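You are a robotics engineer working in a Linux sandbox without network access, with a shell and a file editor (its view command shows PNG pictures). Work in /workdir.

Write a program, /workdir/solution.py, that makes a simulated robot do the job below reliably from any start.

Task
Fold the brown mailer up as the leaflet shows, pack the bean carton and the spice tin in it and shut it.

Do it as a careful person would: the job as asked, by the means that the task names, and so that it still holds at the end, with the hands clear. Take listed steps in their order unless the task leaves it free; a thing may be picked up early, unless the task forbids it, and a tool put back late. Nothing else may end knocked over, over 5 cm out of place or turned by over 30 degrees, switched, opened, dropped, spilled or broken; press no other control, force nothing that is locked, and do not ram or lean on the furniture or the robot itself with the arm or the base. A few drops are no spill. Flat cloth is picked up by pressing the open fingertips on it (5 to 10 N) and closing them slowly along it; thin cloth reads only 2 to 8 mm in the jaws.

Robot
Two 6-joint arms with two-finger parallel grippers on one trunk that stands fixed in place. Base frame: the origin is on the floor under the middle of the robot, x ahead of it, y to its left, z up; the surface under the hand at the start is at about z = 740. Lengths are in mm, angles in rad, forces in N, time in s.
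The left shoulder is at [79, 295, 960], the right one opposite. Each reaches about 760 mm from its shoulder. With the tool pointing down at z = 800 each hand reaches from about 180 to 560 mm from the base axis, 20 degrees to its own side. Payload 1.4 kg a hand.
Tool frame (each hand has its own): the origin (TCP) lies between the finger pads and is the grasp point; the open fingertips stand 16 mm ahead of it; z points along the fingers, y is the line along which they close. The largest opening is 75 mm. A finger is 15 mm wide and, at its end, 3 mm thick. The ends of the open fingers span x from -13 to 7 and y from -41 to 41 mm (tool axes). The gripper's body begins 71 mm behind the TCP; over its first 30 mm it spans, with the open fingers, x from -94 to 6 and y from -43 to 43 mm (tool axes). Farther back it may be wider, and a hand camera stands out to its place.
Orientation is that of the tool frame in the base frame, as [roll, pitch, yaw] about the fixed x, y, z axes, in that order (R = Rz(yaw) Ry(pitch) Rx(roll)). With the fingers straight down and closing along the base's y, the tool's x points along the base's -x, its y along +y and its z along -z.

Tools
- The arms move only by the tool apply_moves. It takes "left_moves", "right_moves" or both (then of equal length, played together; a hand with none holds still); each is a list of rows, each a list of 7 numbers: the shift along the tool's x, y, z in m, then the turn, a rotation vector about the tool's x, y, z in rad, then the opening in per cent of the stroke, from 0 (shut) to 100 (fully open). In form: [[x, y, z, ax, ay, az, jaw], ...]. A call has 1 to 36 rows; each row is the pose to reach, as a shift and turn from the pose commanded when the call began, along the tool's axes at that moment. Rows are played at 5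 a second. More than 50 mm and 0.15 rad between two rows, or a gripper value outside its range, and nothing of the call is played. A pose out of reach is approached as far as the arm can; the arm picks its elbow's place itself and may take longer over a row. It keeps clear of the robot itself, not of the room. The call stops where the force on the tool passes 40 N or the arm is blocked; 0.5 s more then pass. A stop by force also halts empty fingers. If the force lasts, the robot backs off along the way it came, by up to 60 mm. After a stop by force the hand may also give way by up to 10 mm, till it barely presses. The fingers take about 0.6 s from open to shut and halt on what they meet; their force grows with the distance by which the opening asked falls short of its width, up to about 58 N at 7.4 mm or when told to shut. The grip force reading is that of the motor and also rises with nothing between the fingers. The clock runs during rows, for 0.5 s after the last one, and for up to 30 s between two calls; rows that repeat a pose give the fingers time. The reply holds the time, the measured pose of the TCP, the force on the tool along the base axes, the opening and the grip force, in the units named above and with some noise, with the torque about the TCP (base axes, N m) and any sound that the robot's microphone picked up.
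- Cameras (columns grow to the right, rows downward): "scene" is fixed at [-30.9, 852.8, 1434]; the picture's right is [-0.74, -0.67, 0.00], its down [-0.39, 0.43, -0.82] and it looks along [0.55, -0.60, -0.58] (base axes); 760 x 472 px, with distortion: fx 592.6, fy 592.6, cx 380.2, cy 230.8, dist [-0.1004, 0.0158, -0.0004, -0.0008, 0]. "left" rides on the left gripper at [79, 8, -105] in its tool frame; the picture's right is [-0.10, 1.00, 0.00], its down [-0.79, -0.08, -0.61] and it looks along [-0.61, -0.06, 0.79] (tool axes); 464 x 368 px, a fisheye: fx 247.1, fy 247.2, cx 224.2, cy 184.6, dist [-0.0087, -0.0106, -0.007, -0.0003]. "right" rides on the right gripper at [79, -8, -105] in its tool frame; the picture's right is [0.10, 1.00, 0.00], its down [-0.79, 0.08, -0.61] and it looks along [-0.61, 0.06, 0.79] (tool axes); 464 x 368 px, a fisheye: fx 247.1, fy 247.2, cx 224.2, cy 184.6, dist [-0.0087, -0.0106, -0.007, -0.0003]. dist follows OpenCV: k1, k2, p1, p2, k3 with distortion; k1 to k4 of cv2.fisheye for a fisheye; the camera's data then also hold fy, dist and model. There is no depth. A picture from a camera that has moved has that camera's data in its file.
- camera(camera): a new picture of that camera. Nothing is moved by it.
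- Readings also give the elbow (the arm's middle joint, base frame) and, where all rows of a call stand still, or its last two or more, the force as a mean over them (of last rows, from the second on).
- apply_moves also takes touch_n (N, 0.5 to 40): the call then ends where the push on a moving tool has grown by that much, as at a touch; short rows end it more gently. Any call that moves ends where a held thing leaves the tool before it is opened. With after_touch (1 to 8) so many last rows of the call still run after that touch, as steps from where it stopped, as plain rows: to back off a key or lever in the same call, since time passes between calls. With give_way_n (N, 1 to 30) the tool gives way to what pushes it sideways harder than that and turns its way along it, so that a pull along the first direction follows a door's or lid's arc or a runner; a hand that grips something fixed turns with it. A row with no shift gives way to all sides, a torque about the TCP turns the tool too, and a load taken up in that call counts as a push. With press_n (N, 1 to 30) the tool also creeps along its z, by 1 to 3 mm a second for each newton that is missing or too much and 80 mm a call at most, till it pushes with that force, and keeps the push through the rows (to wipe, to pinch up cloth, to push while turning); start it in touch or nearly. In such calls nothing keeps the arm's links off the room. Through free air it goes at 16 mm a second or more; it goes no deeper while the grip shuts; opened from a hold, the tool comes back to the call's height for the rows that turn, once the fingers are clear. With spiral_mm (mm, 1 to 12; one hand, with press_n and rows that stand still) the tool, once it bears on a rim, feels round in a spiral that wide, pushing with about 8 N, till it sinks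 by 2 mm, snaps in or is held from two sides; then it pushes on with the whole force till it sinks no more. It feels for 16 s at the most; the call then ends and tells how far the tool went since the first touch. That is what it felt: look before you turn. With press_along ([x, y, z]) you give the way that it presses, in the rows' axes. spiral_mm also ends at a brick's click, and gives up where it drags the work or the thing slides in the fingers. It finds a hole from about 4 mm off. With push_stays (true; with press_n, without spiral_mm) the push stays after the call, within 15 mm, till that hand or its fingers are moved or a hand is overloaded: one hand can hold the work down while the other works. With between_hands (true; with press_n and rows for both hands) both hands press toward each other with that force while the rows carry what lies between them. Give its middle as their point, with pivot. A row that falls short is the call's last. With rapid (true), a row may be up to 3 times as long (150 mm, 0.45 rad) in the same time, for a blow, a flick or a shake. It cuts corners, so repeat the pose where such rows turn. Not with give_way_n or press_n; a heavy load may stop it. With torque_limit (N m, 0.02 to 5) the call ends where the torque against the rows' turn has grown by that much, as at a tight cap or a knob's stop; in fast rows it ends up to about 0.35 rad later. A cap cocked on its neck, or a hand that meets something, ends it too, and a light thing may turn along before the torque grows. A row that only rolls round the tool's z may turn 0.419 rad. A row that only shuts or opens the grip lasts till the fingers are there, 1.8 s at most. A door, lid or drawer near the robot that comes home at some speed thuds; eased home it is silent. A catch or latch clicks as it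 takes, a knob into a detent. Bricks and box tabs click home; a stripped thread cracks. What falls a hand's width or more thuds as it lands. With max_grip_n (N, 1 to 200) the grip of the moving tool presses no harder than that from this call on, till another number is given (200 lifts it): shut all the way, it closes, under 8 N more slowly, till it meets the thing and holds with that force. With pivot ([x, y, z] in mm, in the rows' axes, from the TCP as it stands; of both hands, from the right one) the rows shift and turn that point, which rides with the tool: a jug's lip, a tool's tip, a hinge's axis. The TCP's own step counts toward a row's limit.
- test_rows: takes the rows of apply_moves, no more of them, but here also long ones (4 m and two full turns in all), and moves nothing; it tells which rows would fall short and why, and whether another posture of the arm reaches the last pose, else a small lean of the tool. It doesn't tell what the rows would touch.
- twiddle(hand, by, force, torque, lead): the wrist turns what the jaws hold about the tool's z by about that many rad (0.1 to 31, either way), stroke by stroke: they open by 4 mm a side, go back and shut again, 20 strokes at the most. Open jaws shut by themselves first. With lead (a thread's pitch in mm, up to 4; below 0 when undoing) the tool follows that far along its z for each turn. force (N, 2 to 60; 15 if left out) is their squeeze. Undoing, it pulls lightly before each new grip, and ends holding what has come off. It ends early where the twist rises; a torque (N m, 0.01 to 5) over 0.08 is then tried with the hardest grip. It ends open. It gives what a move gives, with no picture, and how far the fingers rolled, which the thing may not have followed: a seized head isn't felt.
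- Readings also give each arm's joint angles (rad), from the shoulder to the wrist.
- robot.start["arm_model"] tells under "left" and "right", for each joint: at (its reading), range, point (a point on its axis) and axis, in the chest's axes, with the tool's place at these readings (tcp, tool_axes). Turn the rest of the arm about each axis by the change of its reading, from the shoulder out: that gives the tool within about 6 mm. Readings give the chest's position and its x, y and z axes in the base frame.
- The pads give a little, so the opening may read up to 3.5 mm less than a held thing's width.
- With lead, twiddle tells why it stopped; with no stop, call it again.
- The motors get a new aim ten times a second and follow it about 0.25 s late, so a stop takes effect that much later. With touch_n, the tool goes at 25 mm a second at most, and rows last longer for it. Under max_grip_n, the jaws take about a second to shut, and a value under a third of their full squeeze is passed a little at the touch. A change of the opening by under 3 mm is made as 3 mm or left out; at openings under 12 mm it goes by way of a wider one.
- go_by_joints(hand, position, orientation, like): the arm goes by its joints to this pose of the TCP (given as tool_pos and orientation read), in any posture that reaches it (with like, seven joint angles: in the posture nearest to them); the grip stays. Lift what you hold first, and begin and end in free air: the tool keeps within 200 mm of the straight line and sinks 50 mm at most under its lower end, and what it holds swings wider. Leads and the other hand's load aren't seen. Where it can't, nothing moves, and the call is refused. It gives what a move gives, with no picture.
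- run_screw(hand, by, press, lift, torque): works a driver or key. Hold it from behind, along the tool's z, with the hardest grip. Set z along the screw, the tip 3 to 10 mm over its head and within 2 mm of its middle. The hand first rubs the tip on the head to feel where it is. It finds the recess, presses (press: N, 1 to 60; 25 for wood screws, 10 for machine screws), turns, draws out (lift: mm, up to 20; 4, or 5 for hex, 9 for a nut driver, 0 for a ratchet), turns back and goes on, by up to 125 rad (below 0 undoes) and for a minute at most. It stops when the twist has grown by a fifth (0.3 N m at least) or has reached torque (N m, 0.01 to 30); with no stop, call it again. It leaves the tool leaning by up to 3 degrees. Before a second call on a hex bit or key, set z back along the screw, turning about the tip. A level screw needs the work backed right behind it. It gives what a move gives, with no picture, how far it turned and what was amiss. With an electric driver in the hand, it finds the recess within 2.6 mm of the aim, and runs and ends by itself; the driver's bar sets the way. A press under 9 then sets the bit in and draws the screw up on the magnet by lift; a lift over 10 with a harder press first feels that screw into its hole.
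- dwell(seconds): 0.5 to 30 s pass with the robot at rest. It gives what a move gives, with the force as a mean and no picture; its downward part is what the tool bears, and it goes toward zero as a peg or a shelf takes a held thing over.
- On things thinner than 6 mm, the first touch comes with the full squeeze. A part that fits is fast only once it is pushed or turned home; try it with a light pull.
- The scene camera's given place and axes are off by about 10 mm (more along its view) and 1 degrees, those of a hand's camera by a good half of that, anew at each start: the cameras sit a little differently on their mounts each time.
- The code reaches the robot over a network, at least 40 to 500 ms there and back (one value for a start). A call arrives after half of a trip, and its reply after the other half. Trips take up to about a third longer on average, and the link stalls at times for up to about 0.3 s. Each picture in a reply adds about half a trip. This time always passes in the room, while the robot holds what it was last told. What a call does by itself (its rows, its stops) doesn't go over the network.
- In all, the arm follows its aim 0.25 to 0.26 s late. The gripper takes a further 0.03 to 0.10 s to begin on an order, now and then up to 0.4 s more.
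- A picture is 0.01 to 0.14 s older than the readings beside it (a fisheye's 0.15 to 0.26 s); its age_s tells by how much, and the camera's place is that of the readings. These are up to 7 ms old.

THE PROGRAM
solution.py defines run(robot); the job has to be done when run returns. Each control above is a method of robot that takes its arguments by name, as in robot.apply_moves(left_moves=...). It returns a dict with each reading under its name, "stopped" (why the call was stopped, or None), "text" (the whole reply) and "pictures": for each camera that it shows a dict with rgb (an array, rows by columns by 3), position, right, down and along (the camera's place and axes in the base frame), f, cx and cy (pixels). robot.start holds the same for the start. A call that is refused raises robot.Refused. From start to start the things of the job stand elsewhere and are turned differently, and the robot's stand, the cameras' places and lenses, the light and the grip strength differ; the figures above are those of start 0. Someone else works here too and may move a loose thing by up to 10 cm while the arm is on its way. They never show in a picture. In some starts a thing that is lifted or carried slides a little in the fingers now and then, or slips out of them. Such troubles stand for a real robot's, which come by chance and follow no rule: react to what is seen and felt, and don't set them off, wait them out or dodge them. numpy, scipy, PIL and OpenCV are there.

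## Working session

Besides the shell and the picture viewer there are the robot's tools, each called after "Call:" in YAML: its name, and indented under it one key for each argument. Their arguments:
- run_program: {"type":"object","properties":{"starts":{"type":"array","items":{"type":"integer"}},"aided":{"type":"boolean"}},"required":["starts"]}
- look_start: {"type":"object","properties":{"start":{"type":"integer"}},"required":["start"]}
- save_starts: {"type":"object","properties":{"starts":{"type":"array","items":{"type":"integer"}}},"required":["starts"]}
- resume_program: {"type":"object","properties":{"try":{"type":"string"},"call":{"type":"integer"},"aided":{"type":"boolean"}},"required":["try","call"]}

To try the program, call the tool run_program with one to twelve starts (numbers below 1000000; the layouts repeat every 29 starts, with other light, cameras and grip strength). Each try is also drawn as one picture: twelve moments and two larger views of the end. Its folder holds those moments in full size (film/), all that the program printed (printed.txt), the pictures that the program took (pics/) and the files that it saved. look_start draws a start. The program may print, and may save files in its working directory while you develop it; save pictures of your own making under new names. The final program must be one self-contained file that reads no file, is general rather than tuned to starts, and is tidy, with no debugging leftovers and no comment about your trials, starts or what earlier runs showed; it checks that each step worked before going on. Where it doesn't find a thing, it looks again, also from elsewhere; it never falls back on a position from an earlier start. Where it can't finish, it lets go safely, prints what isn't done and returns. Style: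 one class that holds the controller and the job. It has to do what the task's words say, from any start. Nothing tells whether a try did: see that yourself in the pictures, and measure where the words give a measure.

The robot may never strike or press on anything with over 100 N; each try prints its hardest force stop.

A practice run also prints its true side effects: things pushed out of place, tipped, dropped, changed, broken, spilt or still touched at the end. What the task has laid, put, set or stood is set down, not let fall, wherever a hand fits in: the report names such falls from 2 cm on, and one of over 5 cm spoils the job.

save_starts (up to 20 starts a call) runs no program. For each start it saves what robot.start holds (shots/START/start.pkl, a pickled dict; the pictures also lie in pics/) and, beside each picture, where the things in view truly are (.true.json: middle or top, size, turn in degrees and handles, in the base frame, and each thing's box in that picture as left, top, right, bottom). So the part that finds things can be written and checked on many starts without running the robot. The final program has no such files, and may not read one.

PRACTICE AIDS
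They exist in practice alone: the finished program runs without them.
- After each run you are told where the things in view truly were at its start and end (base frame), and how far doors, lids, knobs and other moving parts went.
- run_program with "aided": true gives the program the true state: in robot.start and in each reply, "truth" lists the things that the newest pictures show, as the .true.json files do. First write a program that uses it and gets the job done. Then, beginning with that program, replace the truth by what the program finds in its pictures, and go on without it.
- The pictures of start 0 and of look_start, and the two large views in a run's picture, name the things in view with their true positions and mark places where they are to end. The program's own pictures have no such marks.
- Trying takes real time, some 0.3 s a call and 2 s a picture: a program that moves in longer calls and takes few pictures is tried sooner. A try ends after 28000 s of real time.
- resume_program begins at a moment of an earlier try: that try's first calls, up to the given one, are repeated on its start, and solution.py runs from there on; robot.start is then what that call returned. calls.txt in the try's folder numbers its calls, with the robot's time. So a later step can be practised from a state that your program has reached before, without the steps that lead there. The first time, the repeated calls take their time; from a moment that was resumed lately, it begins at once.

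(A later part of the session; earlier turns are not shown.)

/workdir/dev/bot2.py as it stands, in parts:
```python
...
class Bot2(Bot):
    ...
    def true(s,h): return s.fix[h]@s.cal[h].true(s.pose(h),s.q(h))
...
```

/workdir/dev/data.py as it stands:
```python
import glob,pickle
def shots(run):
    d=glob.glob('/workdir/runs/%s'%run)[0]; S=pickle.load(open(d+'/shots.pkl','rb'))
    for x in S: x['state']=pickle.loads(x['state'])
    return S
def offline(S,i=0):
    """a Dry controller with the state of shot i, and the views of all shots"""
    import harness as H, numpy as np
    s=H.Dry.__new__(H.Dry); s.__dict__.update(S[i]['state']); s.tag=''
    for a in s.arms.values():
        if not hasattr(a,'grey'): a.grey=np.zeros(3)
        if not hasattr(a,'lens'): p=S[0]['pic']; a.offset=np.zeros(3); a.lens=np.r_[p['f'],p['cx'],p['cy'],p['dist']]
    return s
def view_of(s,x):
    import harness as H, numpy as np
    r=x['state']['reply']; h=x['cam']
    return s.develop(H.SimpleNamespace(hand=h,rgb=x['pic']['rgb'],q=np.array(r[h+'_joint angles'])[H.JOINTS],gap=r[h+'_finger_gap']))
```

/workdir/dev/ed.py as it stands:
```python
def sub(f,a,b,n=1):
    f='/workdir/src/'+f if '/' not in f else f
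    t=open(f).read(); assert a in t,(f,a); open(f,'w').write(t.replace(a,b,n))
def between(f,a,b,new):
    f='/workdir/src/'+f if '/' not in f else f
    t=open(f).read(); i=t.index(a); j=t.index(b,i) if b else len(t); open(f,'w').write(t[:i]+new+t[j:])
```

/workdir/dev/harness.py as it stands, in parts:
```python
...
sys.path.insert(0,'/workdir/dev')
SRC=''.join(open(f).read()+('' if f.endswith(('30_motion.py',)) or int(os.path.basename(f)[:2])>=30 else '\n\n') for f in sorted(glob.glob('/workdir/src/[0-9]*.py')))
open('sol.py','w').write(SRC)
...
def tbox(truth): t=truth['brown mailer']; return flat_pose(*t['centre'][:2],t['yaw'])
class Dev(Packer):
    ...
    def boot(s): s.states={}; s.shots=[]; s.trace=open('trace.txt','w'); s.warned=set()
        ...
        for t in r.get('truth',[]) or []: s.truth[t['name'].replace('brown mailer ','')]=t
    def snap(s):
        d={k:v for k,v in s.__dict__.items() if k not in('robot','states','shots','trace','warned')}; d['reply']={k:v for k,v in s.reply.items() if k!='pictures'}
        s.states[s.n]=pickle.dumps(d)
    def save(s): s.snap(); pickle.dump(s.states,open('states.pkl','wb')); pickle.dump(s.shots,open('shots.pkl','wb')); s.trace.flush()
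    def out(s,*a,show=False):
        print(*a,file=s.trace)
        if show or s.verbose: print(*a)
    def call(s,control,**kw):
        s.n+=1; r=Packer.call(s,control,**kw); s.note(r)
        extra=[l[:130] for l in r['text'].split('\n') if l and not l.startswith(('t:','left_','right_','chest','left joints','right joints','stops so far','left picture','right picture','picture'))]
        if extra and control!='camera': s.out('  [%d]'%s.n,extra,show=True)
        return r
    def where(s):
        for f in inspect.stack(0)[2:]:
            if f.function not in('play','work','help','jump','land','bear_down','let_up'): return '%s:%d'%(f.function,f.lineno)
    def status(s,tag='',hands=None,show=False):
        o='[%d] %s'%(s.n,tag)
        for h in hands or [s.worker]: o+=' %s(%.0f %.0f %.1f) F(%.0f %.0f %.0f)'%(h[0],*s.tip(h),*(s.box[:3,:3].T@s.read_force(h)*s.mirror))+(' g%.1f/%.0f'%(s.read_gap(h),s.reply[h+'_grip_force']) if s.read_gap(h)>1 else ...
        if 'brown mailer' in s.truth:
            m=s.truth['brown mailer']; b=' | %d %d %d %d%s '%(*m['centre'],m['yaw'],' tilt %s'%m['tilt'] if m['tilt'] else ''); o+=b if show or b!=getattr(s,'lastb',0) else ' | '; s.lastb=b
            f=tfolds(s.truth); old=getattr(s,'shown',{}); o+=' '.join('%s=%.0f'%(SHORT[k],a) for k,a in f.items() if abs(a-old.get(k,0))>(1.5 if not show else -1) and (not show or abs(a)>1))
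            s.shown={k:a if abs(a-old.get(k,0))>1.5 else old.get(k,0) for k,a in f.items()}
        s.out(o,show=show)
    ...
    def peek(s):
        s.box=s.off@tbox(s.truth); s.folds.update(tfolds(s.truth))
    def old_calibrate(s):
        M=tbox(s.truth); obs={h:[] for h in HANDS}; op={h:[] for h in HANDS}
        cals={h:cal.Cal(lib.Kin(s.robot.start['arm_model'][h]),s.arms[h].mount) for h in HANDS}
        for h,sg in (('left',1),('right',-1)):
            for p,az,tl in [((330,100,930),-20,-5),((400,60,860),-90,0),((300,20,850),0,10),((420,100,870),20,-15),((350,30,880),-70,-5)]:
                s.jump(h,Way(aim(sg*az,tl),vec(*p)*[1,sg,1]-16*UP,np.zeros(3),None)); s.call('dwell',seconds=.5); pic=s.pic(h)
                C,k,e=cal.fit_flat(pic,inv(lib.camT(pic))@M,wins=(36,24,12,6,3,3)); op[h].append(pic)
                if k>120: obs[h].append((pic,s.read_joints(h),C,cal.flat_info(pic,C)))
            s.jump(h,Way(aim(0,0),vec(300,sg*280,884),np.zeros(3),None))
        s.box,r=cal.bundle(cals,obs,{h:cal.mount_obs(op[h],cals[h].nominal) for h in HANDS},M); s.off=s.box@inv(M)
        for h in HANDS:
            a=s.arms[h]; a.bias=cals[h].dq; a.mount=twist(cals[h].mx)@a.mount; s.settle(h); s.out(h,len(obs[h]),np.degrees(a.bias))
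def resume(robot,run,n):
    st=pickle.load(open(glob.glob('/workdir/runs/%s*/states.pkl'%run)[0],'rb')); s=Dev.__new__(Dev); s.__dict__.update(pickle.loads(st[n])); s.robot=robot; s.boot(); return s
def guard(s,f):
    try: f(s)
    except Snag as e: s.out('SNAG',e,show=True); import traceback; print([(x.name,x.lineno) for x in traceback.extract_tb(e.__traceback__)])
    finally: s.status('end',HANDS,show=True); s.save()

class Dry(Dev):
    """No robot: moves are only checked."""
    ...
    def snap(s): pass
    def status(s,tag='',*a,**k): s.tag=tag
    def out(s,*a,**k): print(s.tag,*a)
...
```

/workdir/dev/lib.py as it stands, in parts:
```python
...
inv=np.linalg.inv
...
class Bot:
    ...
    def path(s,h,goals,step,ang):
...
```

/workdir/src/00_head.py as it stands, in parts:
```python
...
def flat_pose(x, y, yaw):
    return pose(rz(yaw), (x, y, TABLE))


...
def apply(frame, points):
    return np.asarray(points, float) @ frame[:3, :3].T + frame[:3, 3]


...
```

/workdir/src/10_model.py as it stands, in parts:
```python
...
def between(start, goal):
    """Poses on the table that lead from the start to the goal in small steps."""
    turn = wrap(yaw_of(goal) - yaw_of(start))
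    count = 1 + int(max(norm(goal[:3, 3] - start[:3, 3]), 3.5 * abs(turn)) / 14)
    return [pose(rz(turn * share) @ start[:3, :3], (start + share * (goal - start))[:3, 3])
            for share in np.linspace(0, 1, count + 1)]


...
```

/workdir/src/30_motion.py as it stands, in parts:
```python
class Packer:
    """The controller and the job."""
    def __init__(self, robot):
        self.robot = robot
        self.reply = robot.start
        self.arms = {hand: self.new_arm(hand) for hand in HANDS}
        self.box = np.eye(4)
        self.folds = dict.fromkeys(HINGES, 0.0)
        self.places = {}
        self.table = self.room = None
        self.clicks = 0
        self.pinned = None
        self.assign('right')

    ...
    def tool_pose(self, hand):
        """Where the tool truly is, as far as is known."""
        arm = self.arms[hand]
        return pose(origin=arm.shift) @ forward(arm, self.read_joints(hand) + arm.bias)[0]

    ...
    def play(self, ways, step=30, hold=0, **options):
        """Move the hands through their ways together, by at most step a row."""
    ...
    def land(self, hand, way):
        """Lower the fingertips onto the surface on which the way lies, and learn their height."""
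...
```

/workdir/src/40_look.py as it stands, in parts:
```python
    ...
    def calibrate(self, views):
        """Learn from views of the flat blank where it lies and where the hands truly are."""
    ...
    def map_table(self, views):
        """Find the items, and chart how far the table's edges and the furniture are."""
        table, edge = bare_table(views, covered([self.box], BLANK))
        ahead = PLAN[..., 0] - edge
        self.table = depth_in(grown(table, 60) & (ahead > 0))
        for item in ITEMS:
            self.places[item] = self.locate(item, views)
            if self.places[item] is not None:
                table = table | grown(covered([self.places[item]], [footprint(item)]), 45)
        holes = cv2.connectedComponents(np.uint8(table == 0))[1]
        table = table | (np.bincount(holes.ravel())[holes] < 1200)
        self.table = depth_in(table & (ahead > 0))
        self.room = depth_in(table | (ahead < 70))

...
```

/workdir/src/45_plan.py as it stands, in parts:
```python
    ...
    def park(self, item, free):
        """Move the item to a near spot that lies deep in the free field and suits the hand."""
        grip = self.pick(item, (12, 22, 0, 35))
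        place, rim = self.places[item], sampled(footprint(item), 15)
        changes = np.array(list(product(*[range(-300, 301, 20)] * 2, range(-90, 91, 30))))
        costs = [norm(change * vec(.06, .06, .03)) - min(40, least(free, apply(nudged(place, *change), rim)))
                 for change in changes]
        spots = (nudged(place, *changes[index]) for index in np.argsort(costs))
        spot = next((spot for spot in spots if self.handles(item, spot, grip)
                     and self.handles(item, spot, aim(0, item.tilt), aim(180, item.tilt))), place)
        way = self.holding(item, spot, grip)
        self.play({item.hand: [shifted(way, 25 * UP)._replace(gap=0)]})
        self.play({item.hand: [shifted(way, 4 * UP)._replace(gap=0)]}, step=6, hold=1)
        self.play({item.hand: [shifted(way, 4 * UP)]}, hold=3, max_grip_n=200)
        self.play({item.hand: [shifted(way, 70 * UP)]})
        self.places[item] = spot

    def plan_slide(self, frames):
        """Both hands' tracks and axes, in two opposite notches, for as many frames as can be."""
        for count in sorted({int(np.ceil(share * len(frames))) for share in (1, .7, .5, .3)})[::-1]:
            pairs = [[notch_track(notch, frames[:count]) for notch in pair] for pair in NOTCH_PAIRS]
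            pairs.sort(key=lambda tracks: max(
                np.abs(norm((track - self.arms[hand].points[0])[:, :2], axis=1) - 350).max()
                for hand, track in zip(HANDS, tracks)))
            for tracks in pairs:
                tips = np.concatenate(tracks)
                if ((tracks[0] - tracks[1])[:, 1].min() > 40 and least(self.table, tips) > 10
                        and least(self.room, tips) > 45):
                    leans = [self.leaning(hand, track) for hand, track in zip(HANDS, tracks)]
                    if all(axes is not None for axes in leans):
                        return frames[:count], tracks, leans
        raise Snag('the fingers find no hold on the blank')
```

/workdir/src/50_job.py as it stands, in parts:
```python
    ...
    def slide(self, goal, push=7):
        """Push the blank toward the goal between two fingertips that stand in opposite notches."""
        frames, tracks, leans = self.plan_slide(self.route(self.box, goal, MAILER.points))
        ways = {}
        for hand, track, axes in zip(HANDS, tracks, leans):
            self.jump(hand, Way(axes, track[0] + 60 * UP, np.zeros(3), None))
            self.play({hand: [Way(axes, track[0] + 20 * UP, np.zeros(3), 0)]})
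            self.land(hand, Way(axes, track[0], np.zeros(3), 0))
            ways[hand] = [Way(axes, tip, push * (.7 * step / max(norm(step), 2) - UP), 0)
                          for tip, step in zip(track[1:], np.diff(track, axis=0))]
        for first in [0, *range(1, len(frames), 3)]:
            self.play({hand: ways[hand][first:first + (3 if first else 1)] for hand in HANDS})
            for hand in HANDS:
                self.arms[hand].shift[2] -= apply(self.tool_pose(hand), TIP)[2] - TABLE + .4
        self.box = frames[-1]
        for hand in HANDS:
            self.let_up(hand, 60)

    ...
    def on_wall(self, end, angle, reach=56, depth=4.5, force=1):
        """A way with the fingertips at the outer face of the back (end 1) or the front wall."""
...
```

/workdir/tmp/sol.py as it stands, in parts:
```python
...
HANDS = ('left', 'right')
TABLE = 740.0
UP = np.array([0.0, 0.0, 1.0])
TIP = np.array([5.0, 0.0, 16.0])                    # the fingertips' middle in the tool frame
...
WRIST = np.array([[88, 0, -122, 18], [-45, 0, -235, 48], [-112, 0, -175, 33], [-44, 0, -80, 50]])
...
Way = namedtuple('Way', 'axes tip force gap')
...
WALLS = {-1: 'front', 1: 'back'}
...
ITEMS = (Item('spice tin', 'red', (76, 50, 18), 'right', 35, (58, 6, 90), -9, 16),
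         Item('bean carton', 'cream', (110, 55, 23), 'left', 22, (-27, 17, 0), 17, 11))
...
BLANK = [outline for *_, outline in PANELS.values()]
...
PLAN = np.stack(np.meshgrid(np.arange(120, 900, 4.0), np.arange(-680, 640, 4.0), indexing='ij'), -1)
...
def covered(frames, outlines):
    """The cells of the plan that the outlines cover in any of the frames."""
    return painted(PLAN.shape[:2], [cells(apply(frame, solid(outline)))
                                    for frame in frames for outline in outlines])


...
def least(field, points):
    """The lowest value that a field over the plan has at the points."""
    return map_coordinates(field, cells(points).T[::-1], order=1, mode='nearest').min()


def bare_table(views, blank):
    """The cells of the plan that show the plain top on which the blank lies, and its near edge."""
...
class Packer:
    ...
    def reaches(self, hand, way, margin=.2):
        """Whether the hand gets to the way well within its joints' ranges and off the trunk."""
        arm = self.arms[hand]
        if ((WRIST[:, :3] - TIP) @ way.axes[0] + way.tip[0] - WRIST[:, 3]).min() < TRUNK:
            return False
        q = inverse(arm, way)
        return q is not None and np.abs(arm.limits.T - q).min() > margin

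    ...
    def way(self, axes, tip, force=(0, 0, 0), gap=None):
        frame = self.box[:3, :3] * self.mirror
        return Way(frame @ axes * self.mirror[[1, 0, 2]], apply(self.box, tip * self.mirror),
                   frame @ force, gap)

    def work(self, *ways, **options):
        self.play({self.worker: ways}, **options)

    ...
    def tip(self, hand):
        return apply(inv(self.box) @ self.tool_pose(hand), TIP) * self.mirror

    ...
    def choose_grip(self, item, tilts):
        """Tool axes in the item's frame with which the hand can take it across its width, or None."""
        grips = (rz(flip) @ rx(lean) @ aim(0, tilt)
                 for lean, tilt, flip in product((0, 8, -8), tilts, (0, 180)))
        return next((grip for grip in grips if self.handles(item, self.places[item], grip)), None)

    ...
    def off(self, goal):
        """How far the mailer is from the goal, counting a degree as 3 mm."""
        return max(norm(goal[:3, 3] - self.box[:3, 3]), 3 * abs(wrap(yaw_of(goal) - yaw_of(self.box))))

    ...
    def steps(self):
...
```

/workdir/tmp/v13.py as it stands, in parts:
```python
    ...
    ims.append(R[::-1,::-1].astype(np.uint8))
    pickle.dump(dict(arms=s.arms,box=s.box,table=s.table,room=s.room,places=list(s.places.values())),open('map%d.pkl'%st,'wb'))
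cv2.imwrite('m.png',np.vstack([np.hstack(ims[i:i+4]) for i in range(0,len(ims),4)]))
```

View /workdir/tmp/m.png

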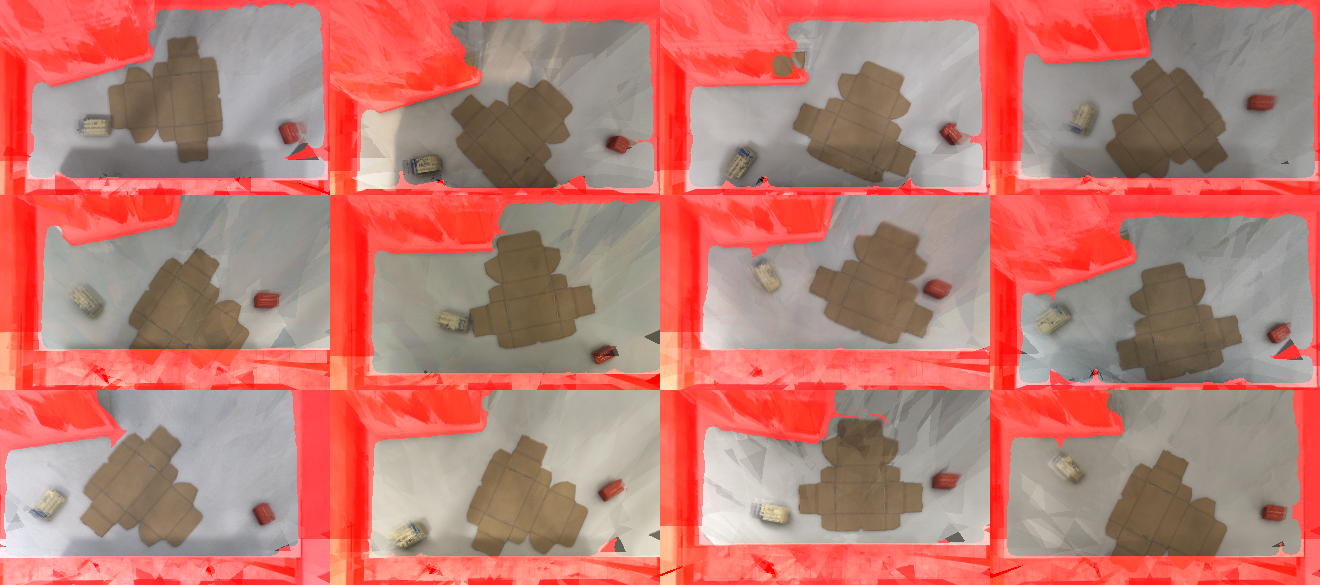

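```bash
cd /workdir/tmp; cat > v16.py <<'E'
import sys,json,glob; sys.path.insert(0,'/workdir/dev')
from harness import *
from data import *
S=shots('105_start34'); s=offline(S); m=pickle.load(open('map34.pkl','rb')); s.__dict__.update(m); s.places={}
for st in range(29):
    T={}
    for f in glob.glob('/workdir/shots/%d/pics/*.true.json'%st):
        d=json.load(open(f))
        for t in (d if isinstance(d,list) else d['things']): T[t['name']]=t
    o=''
    for it in ITEMS:
        if it.name not in T: o+=' ? '; continue
        t=T[it.name]; s.places[it]=flat_pose(*t['centre'][:2],t['yaw'])
        a,b=s.choose_grip(it,[it.tilt]),s.choose_grip(it,(12,22,0,35))
        if a is None or b is None or abs(a[2,1])>.01: o+=' %s %s %s stow:%s any:%s'%(it.name,t['centre'],t['yaw'],a if a is None else round(a[2,1],2),b is not None)
    if o: print(st,o)
E
python3 v16.py
```

```text
5  bean carton [251.0, 302.0, 751.0] 144.0 stow:None any:False
8  spice tin [247.0, -379.0, 749.0] -42.0 stow:None any:True
14  spice tin [325.0, -392.0, 749.0] -168.0 stow:None any:True
15  spice tin [257.0, -449.0, 749.0] 115.0 stow:-0.14 any:True
22  spice tin [286.0, -352.0, 749.0] 18.0 stow:None any:True
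```

```bash
cd /workdir/tmp; sed -i 's/(12, 22, 0, 35))/(12, 22, 0, 35, -12, -24))/' ../src/45_plan.py; sed -i 's/(12,22,0,35)/(12,22,0,35,-12,-24)/' v16.py; python3 v16.py | head -1;  python3 v15.py 1 4 34 7 42 15 17 21 24 26 27 16
```

```text
5  bean carton [251.0, 302.0, 751.0] 144.0 stow:None any:True
 1 (498 -113 6) S(385 -20 0) Y(425 0 -90)[True, True] >(416 -83 2) >(385 -20 0) 2.2s
 4 (308 -57 -136) S(385 -100 -180) Y(415 0 -75)[True, True] >(385 -100 180) 1.0s
34 (338 -138 -113) S(385 -85 -180) Y(425 0 -85)[True, True] >(385 -85 180) 1.0s
 7 (433 -119 38) S(385 40 0) Y(425 0 -90)[True, True] >(397 -35 9) >(385 40 0) 1.9s
42 (451 -58 146) S(385 -40 -180) Y(425 0 -90)[True, True] >(437 -54 154) the fingers find no hold on the blank 1.2s
15 (433 -170 -79) S(385 -40 -180) Y(425 0 -90)[True, True] >(385 -40 -180) 1.5s
17 (470 -206 -112) S(385 -40 -180) Y(425 0 -90)[True, True] >(410 -89 -160) >(385 -40 -180) 2.9s
21 (307 -118 -77) S(385 -40 -180) Y(415 0 -85)[True, True] >(346 -79 -128) >(385 -40 180) 3.5s
24 (530 114 140) S(385 -40 -180) Y(425 0 -90)[True, True] >(430 8 167) >(385 -40 -180) 1.2s
26 (469 -80 156) S(385 -40 -180) Y(425 0 -90)[True, True] >(409 -51 173) >(385 -40 180) 2.1s
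27 (464 -163 -89) S(385 -40 -180) Y(425 0 -90)[True, True] >(409 -78 -152) >(392 -51 -172) >(388 -45 -176) >(388 -45 -176) >(388 -45 -176) 2.6s
16 (412 1 154) S(385 -40 -180) Y(425 0 -90)[True, True] >(400 -16 165) >(397 -22 169) >(385 -40 180) 1.1s
```

View /workdir/tmp/m.png

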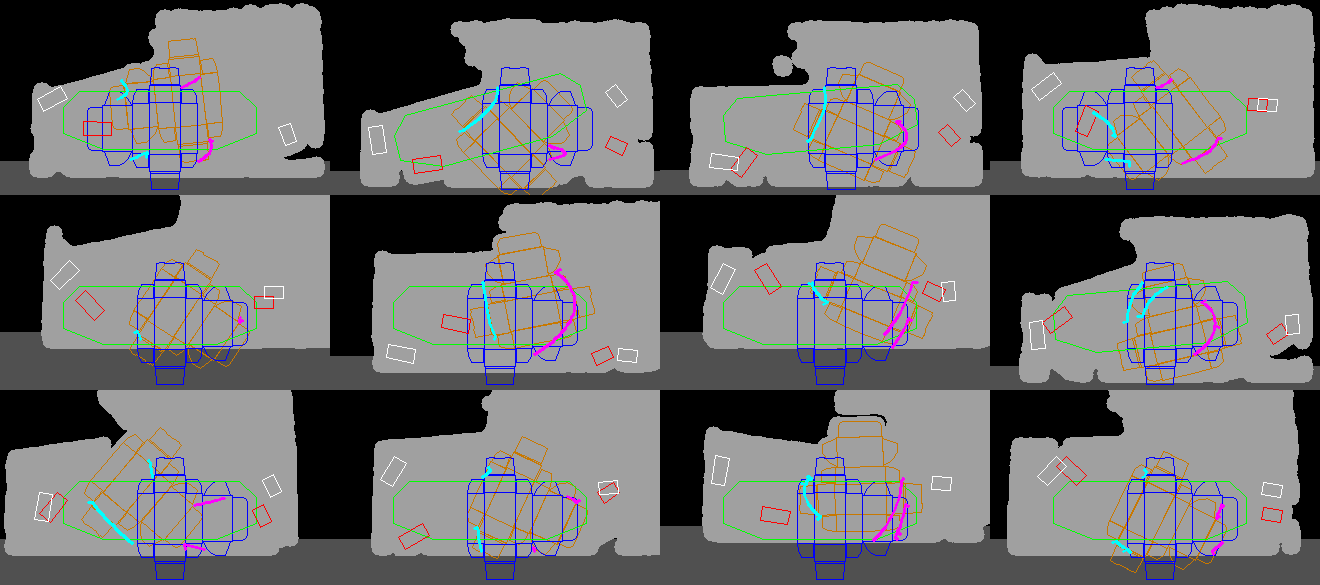

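```bash
cd /workdir; python3 - <<'E'
import sys; sys.path.insert(0,'dev')
from ed import *
sub('45_plan.py','''                tips = np.concatenate(tracks)
                if ((tracks[0] - tracks[1])[:, 1].min() > 40 and least(self.table, tips) > 10
                        and least(self.room, tips) > 45):
''','''                ahead = np.array(tracks)[..., 0] - self.edge
                climbs = (ahead > -12) & (ahead > np.minimum.accumulate(ahead, 1) + 2)
                if ((tracks[0] - tracks[1])[:, 1].min() > 40 and least(self.room, np.vstack(tracks)) > 45
                        and not (climbs & (np.minimum.accumulate(ahead, 1) < 3)).any()):
''')
sub('40_look.py','''        table, edge = bare_table(views, covered([self.box], BLANK))
        ahead = PLAN[..., 0] - edge
''','''        table, self.edge = bare_table(views, covered([self.box], BLANK))
        ahead = PLAN[..., 0] - self.edge
''')
sub('30_motion.py',"self.table = self.room = None","self.table = self.room = self.edge = None")
sub('50_job.py','''            self.land(hand, Way(axes, track[0], np.zeros(3), 0))
''','''            if track[0, 0] > self.edge + 3:
                self.land(hand, Way(axes, track[0], np.zeros(3), 0))
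            else:
                self.play({hand: [Way(axes, track[0], np.zeros(3), 0)]}, step=6)
''')
sub('50_job.py','''                self.arms[hand].shift[2] -= apply(self.tool_pose(hand), TIP)[2] - TABLE + .4
''','''                x, _, z = apply(self.tool_pose(hand), TIP)
                self.arms[hand].shift = self.arms[hand].shift - (z - TABLE + .4) * (x > self.edge) * UP
''')
sub('/workdir/dev/harness.py',"    def old_calibrate",'''    def calibrate(s,views):
        r=Packer.calibrate(s,views)
        if s.aided: s.off=s.box@inv(tbox(s.truth))
        return r
    def track(s,views,hinges):
        s.shots[-1]['track']=(len(views),hinges)
        s.peek(); s.status('track',[])
    def do(s,a=0,b=99):
        for i,(name,step) in list(enumerate(s.steps()))[a:b]:
            s.snap(); s.out('== %d %s [%d]'%(i,name,s.n)); s.stage=i; s.marks=getattr(s,'marks',[])+['%d:%d'%(i,s.n)]; step()
    def old_calibrate''')
between('/workdir/dev/harness.py','    def old_calibrate','def resume','')
sub('/workdir/dev/harness.py',"    finally: s.status('end',HANDS,show=True); s.save()","    finally: s.status('end',[],show=True); print(*getattr(s,'marks',[])); s.save()")
sub('/workdir/dev/harness.py',"if extra and control!='camera': s.out('  [%d]'%s.n,extra,show=True)","if extra and control!='camera': s.out('  [%d]'%s.n,extra)")
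sub('/workdir/dev/harness.py',"    def snap(s):\n        d={k:v for k,v in s.__dict__.items() if k not in('robot','states','shots','trace','warned')}","    def snap(s):\n        d={k:v for k,v in s.__dict__.items() if k not in('robot','states','shots','trace','warned','table','room','rec')}")
sub('/workdir/dev/harness.py',"def save(s): s.snap(); ","def save(s): s.snap(); s.states['maps']=(s.table,s.room); ")
sub('/workdir/dev/harness.py',"s.robot=robot; s.boot(); return s","s.robot=robot; s.boot(); s.table,s.room=st['maps']; s.rec=[]; return s")
E
grep -n "Item = \|^ITEMS" src/10_model.py; cd tmp; sed -i "s/room=s.room,/room=s.room,edge=s.edge,/" v13.py; python3 v13.py 42 27 17 26 16 >/dev/null; python3 v15.py 42 27 17 26 16; cd ..
cat > solution.py <<'E'
import sys; sys.path.insert(0,'/workdir/dev')
from harness import *
def run(robot): guard(Dev(robot),lambda s:s.do())
E
```

```text
99:Item = namedtuple('Item', 'name colour size hand tilt berth lean squeeze')
100:ITEMS = (Item('spice tin', 'red', (76, 50, 18), 'right', 35, (58, 6, 90), -9, 16),
42 (451 -58 146) S(385 -40 -180) Y(425 0 -90)[True, True] >(407 -46 169) >(385 -40 -180) 1.5s
27 (464 -163 -89) S(385 -40 -180) Y(425 0 -90)[True, True] >(409 -78 -152) >(385 -40 -180) 3.2s
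17 (470 -206 -112) S(385 -40 -180) Y(425 0 -90)[True, True] >(385 -40 180) 1.5s
26 (469 -80 156) S(385 -40 -180) Y(425 0 -90)[True, True] >(409 -51 173) >(385 -40 180) 2.1s
16 (412 1 154) S(385 -40 -180) Y(425 0 -90)[True, True] >(393 -28 173) >(385 -40 180) 1.2sTraceback (most recent call last):
  File "/workdir/tmp/v13.py", line 18, in <module>
    cv2.imwrite('m.png',np.vstack([np.hstack(ims[i:i+4]) for i in range(0,len(ims),4)]))
                        ~~~~~~~~~^^^^^^^^^^^^^^^^^^^^^^^^^^^^^^^^^^^^^^^^^^^^^^^^^^^^^^
    return _nx.concatenate(arrs, 0, dtype=dtype, casting=casting)
           ~~~~~~~~~~~~~~~^^^^^^^^^^^^^^^^^^^^^^^^^^^^^^^^^^^^^^^
ValueError: all the input array dimensions except for the concatenation axis must match exactly, but along dimension 1, the array at index 0 has size 1320 and the array at index 1 has size 330
Traceback (most recent call last):
  File "/workdir/tmp/v15.py", line 26, in <module>
    cv2.imwrite('m.png',np.vstack([np.hstack(ims[i:i+4]) for i in range(0,len(ims),4)]))
                        ~~~~~~~~~^^^^^^^^^^^^^^^^^^^^^^^^^^^^^^^^^^^^^^^^^^^^^^^^^^^^^^
ValueError: all the input array dimensions except for the concatenation axis must match exactly, but along dimension 1, the array at index 0 has size 1320 and the array at index 1 has size 330
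```

Call:
run_program:
  starts: [12,7,13]
  aided: true

```text
start 12: the program crashed; ended at 159 s after 117 calls; force stops 0; side effects: none; picture: runs/106_start12/film.png
truly, at the start (base frame, mm): brown mailer middle [376.0, -12.0, 741.0], turned -94.0 degrees; bean carton middle [499.0, 350.0, 751.0], turned -21.0 degrees; brown mailer inside top [380.0, -13.0, 743.0], turned -94.0 degrees; spice tin middle [559.0, -252.0, 749.0], turned -167.0 degrees; brown mailer right inner wall middle [361.0, -223.0, 741.0], turned to 0.0 degrees (shut 90.0, open 0.0); brown mailer right wall top middle [364.0, -187.0, 741.0], turned to 0.0 degrees (shut 90.0, open 0.0); brown mailer right outer wall middle [367.0, -149.0, 741.0], turned to 0.0 degrees (shut 90.0, open 0.0); brown mailer right front ear middle [273.0, -133.0, 741.0], turned to -0.0 degrees (shut 90.0, open 0.0); brown mailer left inner wall middle [391.0, 199.0, 741.0], turned to 0.0 degrees (shut 90.0, open 0.0); brown mailer right back ear middle [461.0, -146.0, 741.0], turned to 0.0 degrees (shut 90.0, open 0.0); brown mailer left wall top middle [388.0, 162.0, 741.0], turned to 0.0 degrees (shut 90.0, open 0.0); brown mailer left front ear middle [291.0, 122.0, 741.0], turned to -0.0 degrees (shut 90.0, open 0.0)
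truly, at the end (base frame, mm): brown mailer middle [376.0, -12.0, 741.0], turned -94.0 degrees; bean carton middle [557.0, 408.0, 751.0], turned -51.0 degrees; brown mailer inside top [380.0, -13.0, 743.0], turned -94.0 degrees; spice tin middle [580.0, -393.0, 749.0], turned -167.0 degrees; brown mailer right wall top middle [364.0, -187.0, 741.0], turned to 0.0 degrees (shut 90.0, open 0.0); brown mailer right outer wall middle [367.0, -149.0, 741.0], turned to 0.0 degrees (shut 90.0, open 0.0); brown mailer right inner wall middle [361.0, -223.0, 741.0], turned to 0.0 degrees (shut 90.0, open 0.0); brown mailer left wall top middle [388.0, 162.0, 741.0], turned to 0.0 degrees (shut 90.0, open 0.0); brown mailer left outer wall middle [386.0, 125.0, 741.0], turned to 0.0 degrees (shut 90.0, open 0.0); brown mailer right back ear middle [461.0, -146.0, 741.0], turned to 0.0 degrees (shut 90.0, open 0.0); brown mailer right front ear middle [273.0, -133.0, 741.0], turned to -0.0 degrees (shut 90.0, open 0.0); brown mailer left inner wall middle [391.0, 199.0, 741.0], turned to 0.0 degrees (shut 90.0, open 0.0); brown mailer left front ear middle [291.0, 122.0, 741.0], turned to -0.0 degrees (shut 90.0, open 0.0); brown mailer left back ear middle [479.0, 108.0, 741.0], turned to 0.0 degrees (shut 90.0, open 0.0); brown mailer back wall middle [472.0, -19.0, 741.0], turned to -0.0 degrees (shut 90.0, open 0.0); brown mailer front wall middle [281.0, -6.0, 741.0], turned to 0.0 degrees (shut 90.0, open 0.0)
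truly, parts that move: brown mailer right inner wall turns from 90 (shut) to 0 (open) degrees: 0 at the start, 0 to 0 on the way, 0 at the end; brown mailer right wall top turns from 90 (shut) to 0 (open) degrees: 0 at the start, 0 to 0 on the way, 0 at the end; brown mailer right outer wall turns from 90 (shut) to 0 (open) degrees: 0 at the start, 0 to 0 on the way, 0 at the end; brown mailer right front ear turns from 90 (shut) to 0 (open) degrees: -0 at the start, -0 to -0 on the way, -0 at the end; brown mailer left inner wall turns from 90 (shut) to 0 (open) degrees: 0 at the start, 0 to 0 on the way, 0 at the end; brown mailer right back ear turns from 90 (shut) to 0 (open) degrees: 0 at the start, 0 to 0 on the way, 0 at the end; brown mailer left wall top turns from 90 (shut) to 0 (open) degrees: 0 at the start, 0 to 0 on the way, 0 at the end; brown mailer left front ear turns from 90 (shut) to 0 (open) degrees: -0 at the start, -0 to -0 on the way, -0 at the end
[117] end r(152 7 231.2) F(-1 3 1) g74.5/0 | 376 -12 741 -94 
0:0 1:57
Traceback (most recent call last):
  File "solution.py", line 3, in run
    def run(robot): guard(Dev(robot),lambda s:s.do())
                    ~~~~~^^^^^^^^^^^^^^^^^^^^^^^^^^^^
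  File "/workdir/dev/harness.py", line 107, in guard
    try: f(s)
         ~^^^
  File "solution.py", line 3, in <lambda>
    def run(robot): guard(Dev(robot),lambda s:s.do())
                                              ~~~~^^
  File "/workdir/dev/harness.py", line 103, in do
    s.snap(); s.out('== %d %s [%d]'%(i,name,s.n)); s.stage=i; s.marks=getattr(s,'marks',[])+['%d:%d'%(i,s.n)]; step()
                                                                                                               ~~~~^^
  File "sol.py", line 1351, in lay_out
    if self.off(self.station) < 25:
       ~~~~~~~~^^^^^^^^^^^^^^
TypeError: 'numpy.ndarray' object is not callable

start 7: the program crashed; ended at 127 s after 103 calls; force stops 0; side effects: none; picture: runs/106_start7/film.png
truly, at the start (base frame, mm): brown mailer middle [434.0, -118.0, 741.0], turned 38.0 degrees; bean carton middle [415.0, 255.0, 751.0], turned -23.0 degrees; brown mailer inside top [432.0, -114.0, 743.0], turned 38.0 degrees; spice tin middle [481.0, -424.0, 749.0], turned 86.0 degrees; brown mailer lid middle [318.0, 32.0, 741.0], turned to -0.0 degrees (shut 90.0, open 0.0); brown mailer tuck flap middle [262.0, 103.0, 741.0], turned to -0.0 degrees (shut 90.0, open 0.0); brown mailer left lid wing middle [225.0, -40.0, 741.0], turned to 0.0 degrees (shut 90.0, open 0.0); brown mailer back wall middle [375.0, -42.0, 741.0], turned to -0.0 degrees (shut 90.0, open 0.0); brown mailer right lid wing middle [410.0, 104.0, 741.0], turned to 0.0 degrees (shut 90.0, open 0.0); brown mailer left back ear middle [276.0, -122.0, 741.0], turned to 0.0 degrees (shut 90.0, open 0.0); brown mailer right back ear middle [477.0, 35.0, 741.0], turned to 0.0 degrees (shut 90.0, open 0.0);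 brown mailer left outer wall middle [326.0, -202.0, 741.0], turned to 0.0 degrees (shut 90.0, open 0.0); brown mailer left wall top middle [296.0, -225.0, 741.0], turned to 0.0 degrees (shut 90.0, open 0.0); brown mailer right outer wall middle [543.0, -33.0, 741.0], turned to 0.0 degrees (shut 90.0, open 0.0); brown mailer left inner wall middle [267.0, -248.0, 741.0], turned to 0.0 degrees (shut 90.0, open 0.0); brown mailer left front ear middle [392.0, -270.0, 741.0], turned to -0.0 degrees (shut 90.0, open 0.0)
truly, at the end (base frame, mm): brown mailer middle [434.0, -118.0, 741.0], turned 38.0 degrees; bean carton middle [553.0, 412.0, 751.0], turned -53.0 degrees; brown mailer inside top [432.0, -114.0, 743.0], turned 38.0 degrees; spice tin middle [479.0, -465.0, 749.0], turned 86.0 degrees; brown mailer left wall top middle [296.0, -225.0, 741.0], turned to 0.0 degrees (shut 90.0, open 0.0); brown mailer left outer wall middle [326.0, -202.0, 741.0], turned to 0.0 degrees (shut 90.0, open 0.0); brown mailer left inner wall middle [267.0, -248.0, 741.0], turned to 0.0 degrees (shut 90.0, open 0.0); brown mailer tuck flap middle [262.0, 103.0, 741.0], turned to -0.0 degrees (shut 90.0, open 0.0); brown mailer lid middle [318.0, 32.0, 741.0], turned to -0.0 degrees (shut 90.0, open 0.0); brown mailer left front ear middle [392.0, -270.0, 741.0], turned to -0.0 degrees (shut 90.0, open 0.0); brown mailer right lid wing middle [410.0, 104.0, 741.0], turned to 0.0 degrees (shut 90.0, open 0.0); brown mailer left back ear middle [276.0, -122.0, 741.0], turned to 0.0 degrees (shut 90.0, open 0.0); brown mailer back wall middle [375.0, -42.0, 741.0], turned to -0.0 degrees (shut 90.0, open 0.0); brown mailer left lid wing middle [225.0, -40.0, 741.0], turned to 0.0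 degrees (shut 90.0, open 0.0); brown mailer right back ear middle [477.0, 35.0, 741.0], turned to 0.0 degrees (shut 90.0, open 0.0); brown mailer front wall middle [493.0, -193.0, 741.0], turned to 0.0 degrees (shut 90.0, open 0.0)
truly, parts that move: brown mailer lid turns from 90 (shut) to 0 (open) degrees: -0 at the start, -0 to -0 on the way, -0 at the end; brown mailer tuck flap turns from 90 (shut) to 0 (open) degrees: -0 at the start, -0 to -0 on the way, -0 at the end; brown mailer left lid wing turns from 90 (shut) to 0 (open) degrees: 0 at the start, 0 to 0 on the way, 0 at the end; brown mailer back wall turns from 90 (shut) to 0 (open) degrees: -0 at the start, -0 to -0 on the way, -0 at the end; brown mailer right lid wing turns from 90 (shut) to 0 (open) degrees: 0 at the start, 0 to 0 on the way, 0 at the end; brown mailer left back ear turns from 90 (shut) to 0 (open) degrees: 0 at the start, 0 to 0 on the way, 0 at the end; brown mailer right back ear turns from 90 (shut) to 0 (open) degrees: 0 at the start, 0 to 0 on the way, 0 at the end; brown mailer left outer wall turns from 90 (shut) to 0 (open) degrees: 0 at the start, 0 to 0 on the way, 0 at the end
[103] end r(-152 -15 234.5) F(2 -1 1) g74.6/0 | 434 -118 741 38 
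0:0 1:57
Traceback (most recent call last):
  File "solution.py", line 3, in run
    def run(robot): guard(Dev(robot),lambda s:s.do())
                    ~~~~~^^^^^^^^^^^^^^^^^^^^^^^^^^^^
  File "/workdir/dev/harness.py", line 107, in guard
    try: f(s)
         ~^^^
  File "solution.py", line 3, in <lambda>
    def run(robot): guard(Dev(robot),lambda s:s.do())
                                              ~~~~^^
  File "/workdir/dev/harness.py", line 103, in do
    s.snap(); s.out('== %d %s [%d]'%(i,name,s.n)); s.stage=i; s.marks=getattr(s,'marks',[])+['%d:%d'%(i,s.n)]; step()
                                                                                                               ~~~~^^
  File "sol.py", line 1351, in lay_out
    if self.off(self.station) < 25:
       ~~~~~~~~^^^^^^^^^^^^^^
TypeError: 'numpy.ndarray' object is not callable

start 13: the program crashed; ended at 161 s after 122 calls; force stops 0; side effects: none; picture: runs/106_start13/film.png
truly, at the start (base frame, mm): brown mailer middle [454.0, -59.0, 741.0], turned 146.0 degrees; bean carton middle [461.0, 280.0, 751.0], turned 44.0 degrees; brown mailer inside top [451.0, -63.0, 743.0], turned 146.0 degrees; spice tin middle [470.0, -418.0, 749.0], turned -92.0 degrees; brown mailer right inner wall middle [278.0, 58.0, 741.0], turned to 0.0 degrees (shut 90.0, open 0.0); brown mailer right wall top middle [308.0, 38.0, 741.0], turned to 0.0 degrees (shut 90.0, open 0.0); brown mailer right outer wall middle [339.0, 17.0, 741.0], turned to -0.0 degrees (shut 90.0, open 0.0); brown mailer right back ear middle [295.0, -67.0, 741.0], turned to 0.0 degrees (shut 90.0, open 0.0); brown mailer right front ear middle [400.0, 90.0, 741.0], turned to -0.0 degrees (shut 90.0, open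 0.0); brown mailer right lid wing middle [250.0, -152.0, 741.0], turned to 0.0 degrees (shut 90.0, open 0.0); brown mailer tuck flap middle [298.0, -292.0, 741.0], turned to -0.0 degrees (shut 90.0, open 0.0); brown mailer back wall middle [400.0, -139.0, 741.0], turned to -0.0 degrees (shut 90.0, open 0.0); brown mailer front wall middle [507.0, 20.0, 741.0], turned to 0.0 degrees (shut 90.0, open 0.0); brown mailer lid middle [348.0, -217.0, 741.0], turned to -0.0 degrees (shut 90.0, open 0.0); brown mailer left lid wing middle [446.0, -283.0, 741.0], turned to 0.0 degrees (shut 90.0, open 0.0); brown mailer left outer wall middle [568.0, -136.0, 741.0], turned to 0.0 degrees (shut 90.0, open 0.0)
truly, at the end (base frame, mm): brown mailer middle [454.0, -59.0, 741.0], turned 146.0 degrees; bean carton middle [584.0, 362.0, 751.0], turned -43.0 degrees; brown mailer inside top [451.0, -63.0, 743.0], turned 146.0 degrees; spice tin middle [504.0, -459.0, 749.0], turned -92.0 degrees; brown mailer right wall top middle [308.0, 38.0, 741.0], turned to 0.0 degrees (shut 90.0, open 0.0); brown mailer right outer wall middle [339.0, 17.0, 741.0], turned to -0.0 degrees (shut 90.0, open 0.0); brown mailer tuck flap middle [298.0, -292.0, 741.0], turned to -0.0 degrees (shut 90.0, open 0.0); brown mailer right inner wall middle [278.0, 58.0, 741.0], turned to 0.0 degrees (shut 90.0, open 0.0); brown mailer lid middle [348.0, -217.0, 741.0], turned to -0.0 degrees (shut 90.0, open 0.0); brown mailer right front ear middle [400.0, 90.0, 741.0], turned to -0.0 degrees (shut 90.0, open 0.0); brown mailer left lid wing middle [446.0, -283.0, 741.0], turned to 0.0 degrees (shut 90.0, open 0.0); brown mailer right back ear middle [295.0, -67.0, 741.0], turned to 0.0 degrees (shut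 90.0, open 0.0); brown mailer back wall middle [400.0, -139.0, 741.0], turned to -0.0 degrees (shut 90.0, open 0.0); brown mailer right lid wing middle [250.0, -152.0, 741.0], turned to 0.0 degrees (shut 90.0, open 0.0); brown mailer front wall middle [507.0, 20.0, 741.0], turned to 0.0 degrees (shut 90.0, open 0.0); brown mailer left back ear middle [507.0, -209.0, 741.0], turned to 0.0 degrees (shut 90.0, open 0.0)
truly, parts that move: brown mailer right inner wall turns from 90 (shut) to 0 (open) degrees: 0 at the start, 0 to 0 on the way, 0 at the end; brown mailer right wall top turns from 90 (shut) to 0 (open) degrees: 0 at the start, 0 to 0 on the way, 0 at the end; brown mailer right outer wall turns from 90 (shut) to 0 (open) degrees: -0 at the start, -0 to -0 on the way, -0 at the end; brown mailer right back ear turns from 90 (shut) to 0 (open) degrees: 0 at the start, 0 to 0 on the way, 0 at the end; brown mailer right front ear turns from 90 (shut) to 0 (open) degrees: -0 at the start, -0 to -0 on the way, -0 at the end; brown mailer right lid wing turns from 90 (shut) to 0 (open) degrees: 0 at the start, 0 to 0 on the way, 0 at the end; brown mailer tuck flap turns from 90 (shut) to 0 (open) degrees: -0 at the start, -0 to -0 on the way, -0 at the end; brown mailer back wall turns from 90 (shut) to 0 (open) degrees: -0 at the start, -0 to -0 on the way, -0 at the end
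[122] end r(-27 241 237.2) F(-2 -1 1) g74.7/0 | 454 -59 741 146 
0:0 1:57
Traceback (most recent call last):
  File "solution.py", line 3, in run
    def run(robot): guard(Dev(robot),lambda s:s.do())
                    ~~~~~^^^^^^^^^^^^^^^^^^^^^^^^^^^^
  File "/workdir/dev/harness.py", line 107, in guard
    try: f(s)
         ~^^^
  File "solution.py", line 3, in <lambda>
    def run(robot): guard(Dev(robot),lambda s:s.do())
                                              ~~~~^^
  File "/workdir/dev/harness.py", line 103, in do
    s.snap(); s.out('== %d %s [%d]'%(i,name,s.n)); s.stage=i; s.marks=getattr(s,'marks',[])+['%d:%d'%(i,s.n)]; step()
                                                                                                               ~~~~^^
  File "sol.py", line 1351, in lay_out
    if self.off(self.station) < 25:
       ~~~~~~~~^^^^^^^^^^^^^^
TypeError: 'numpy.ndarray' object is not callable
```

```bash
cd /workdir; python3 - <<'E'
import sys; sys.path.insert(0,'dev')
from ed import *
h='/workdir/dev/harness.py'
t=open(h).read().replace('s.off=','s.toff=').replace('s.off@','s.toff@'); open(h,'w').write(t)
sub(h,"    finally: s.status('end',[],show=True)","    except Exception as e:\n        import traceback; print('CRASH',repr(e)[:200],[(x.name,x.lineno) for x in traceback.extract_tb(e.__traceback__)][2:])\n    finally: s.status('end',[],show=True)")
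sub(h,"print([(x.name,x.lineno) for x in traceback.extract_tb(e.__traceback__)])","print([(x.name,x.lineno) for x in traceback.extract_tb(e.__traceback__)][3:])")
sub(h,"for h in hands or [s.worker]:","for h in ([s.worker] if hands is None else hands):")
E
cat > dev/smoke.py <<'E'
"""dry run of the whole job: smoke.py MAP [from to] ; checks reach, limits and clearances"""
import sys,time; sys.path.insert(0,'/workdir/dev')
from harness import *
from data import *
class Smoke(Dry):
    quiet=False
    def view(s,h): s.n+=2
    def locate(s,item,views): return s.places[item]
    def holds(s,item): return True
    def track(s,views,hinges):
        for k in hinges:
            if k=='front' and s.folds[k]<5: s.folds[k]=8
            if k=='tuck' and s.folds['back']<3: s.folds['back']=4
            if k[0]=='outer' and s.folds[k]<3: s.folds[k]=5
    def read_gap(s,h): return s.arms[h].way.gap
    def read_joints(s,h): return s.arms[h].q-s.arms[h].bias
    def status(s,tag='',*a,**k): s.tag=tag
    def press_wall(s,end,angle,target):
        s.work(s.on_wall(end,target+6)); Dry.press_wall(s,end,angle,target); s.folds[WALLS[end]]=.647*(target-18)
    def jump(s,h,w):
        s.tag=s.where(); 
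        if not s.reaches(h,w,.1): s.out('jump: tight',h,w.tip.round())
        Dry.jump(s,h,w)
    def command(s,arm,way):
        r=Dry.command(s,arm,way)
        m=np.abs(arm.limits.T-arm.q).min(0); tr=((WRIST[:,:3]-TIP)@way.axes[0]+way.tip[0]-WRIST[:,3]).min()
        k=s.where2()
        if m.min()<.1: s.tight[k,'J%d'%(m.argmin()+1)]=min(s.tight.get((k,'J%d'%(m.argmin()+1)),99),round(np.degrees(m.min())))
        if tr<174: s.tight[k,'trunk']=min(s.tight.get((k,'trunk'),999),round(tr))
        return r
    def where2(s):
        f=sys._getframe(2)
        while f.f_code.co_name in('play','work','help','jump','land','bear_down','let_up','command'): f=f.f_back
        return '%s:%d'%(f.f_code.co_name,f.f_lineno)
def make(st):
    S=shots('105_start%d'%st); s=offline(S); s.__class__=Smoke; m=pickle.load(open('/workdir/tmp/map%d.pkl'%st,'rb')); s.__dict__.update(m); s.places=dict(zip(ITEMS,m['places']))
    s.rec=[]; s.tight={}; s.clear=False; s.shots=[{}]
    for a in s.arms.values(): a.way=a.way._replace(gap=75)
    return s
if __name__=='__main__':
  for st in sys.argv[1:]:
    if st=='c': continue
    s=make(int(st)); s.clear='c' in sys.argv
    for i,(name,step) in list(enumerate(s.steps()))[1:]:
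        try: step()
        except Snag as e:
            import traceback; print(st,name,'SNAG',e,[(x.name,x.lineno) for x in traceback.extract_tb(e.__traceback__)][1:-3]); s.pinned=None
            if i==3: s.box=s.bench
    print(st,'calls',s.n,' '.join('%s %s %d;'%(*k,v) for k,v in s.tight.items()))
E
cd tmp; python3 v13.py 1 4 34 7 42 15 17 21 24 26 27 16 >/dev/null; time python3 ../dev/smoke.py 15 7 4
```

```text
15 lay the blank out SNAG a pose is out of reach [('lay_out', 1353), ('slide', 993), ('let_up', 758), ('play', 74), ('play', 655)]
15 calls 403 fold_flap:1259 J4 3;
slide:978 jump: tight right [581. -85. 800.]
7 lay the blank out SNAG a pose is out of reach [('lay_out', 1353), ('slide', 978)]
glance:870 jump: tight left [311. 223. 837.]
7 raise the front wall SNAG a pose is out of reach [('fold_front_wall', 1377), ('help', 722), ('play', 74), ('play', 655)]
7 calls 360 glance:870 trunk 154; raise_back:1068 trunk 156; raise_back:1069 trunk 168; raise_back:1070 trunk 169; fold_ear:1119 trunk 171; fold_flap:1259 J4 5;
inspect:879 jump: tight left [233.  78. 986.]
inspect:879 jump: tight right [ 238. -251.  984.]
clamp_lid:1277 jump: tight right [ 525. -157.  940.]
4 fold the flaps of the lid SNAG a pose is out of reach [('fold_flaps', 1455), ('clamp_lid', 1277)]
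4 shut the lid SNAG a pose is out of reach [('shut', 1482), ('shut_lid', 1324), ('work', 719), ('play', 74), ('play', 655)]
4 calls 312 inspect:879 trunk 155; fold_ear:1119 trunk 108; fold_ear:1119 J3 3; fold_ear:1121 trunk 133; shut:1481 J4 5; shut_lid:1324 J4 0;
real	0m12.271s
user	0m12.384s
sys	0m0.044s
```

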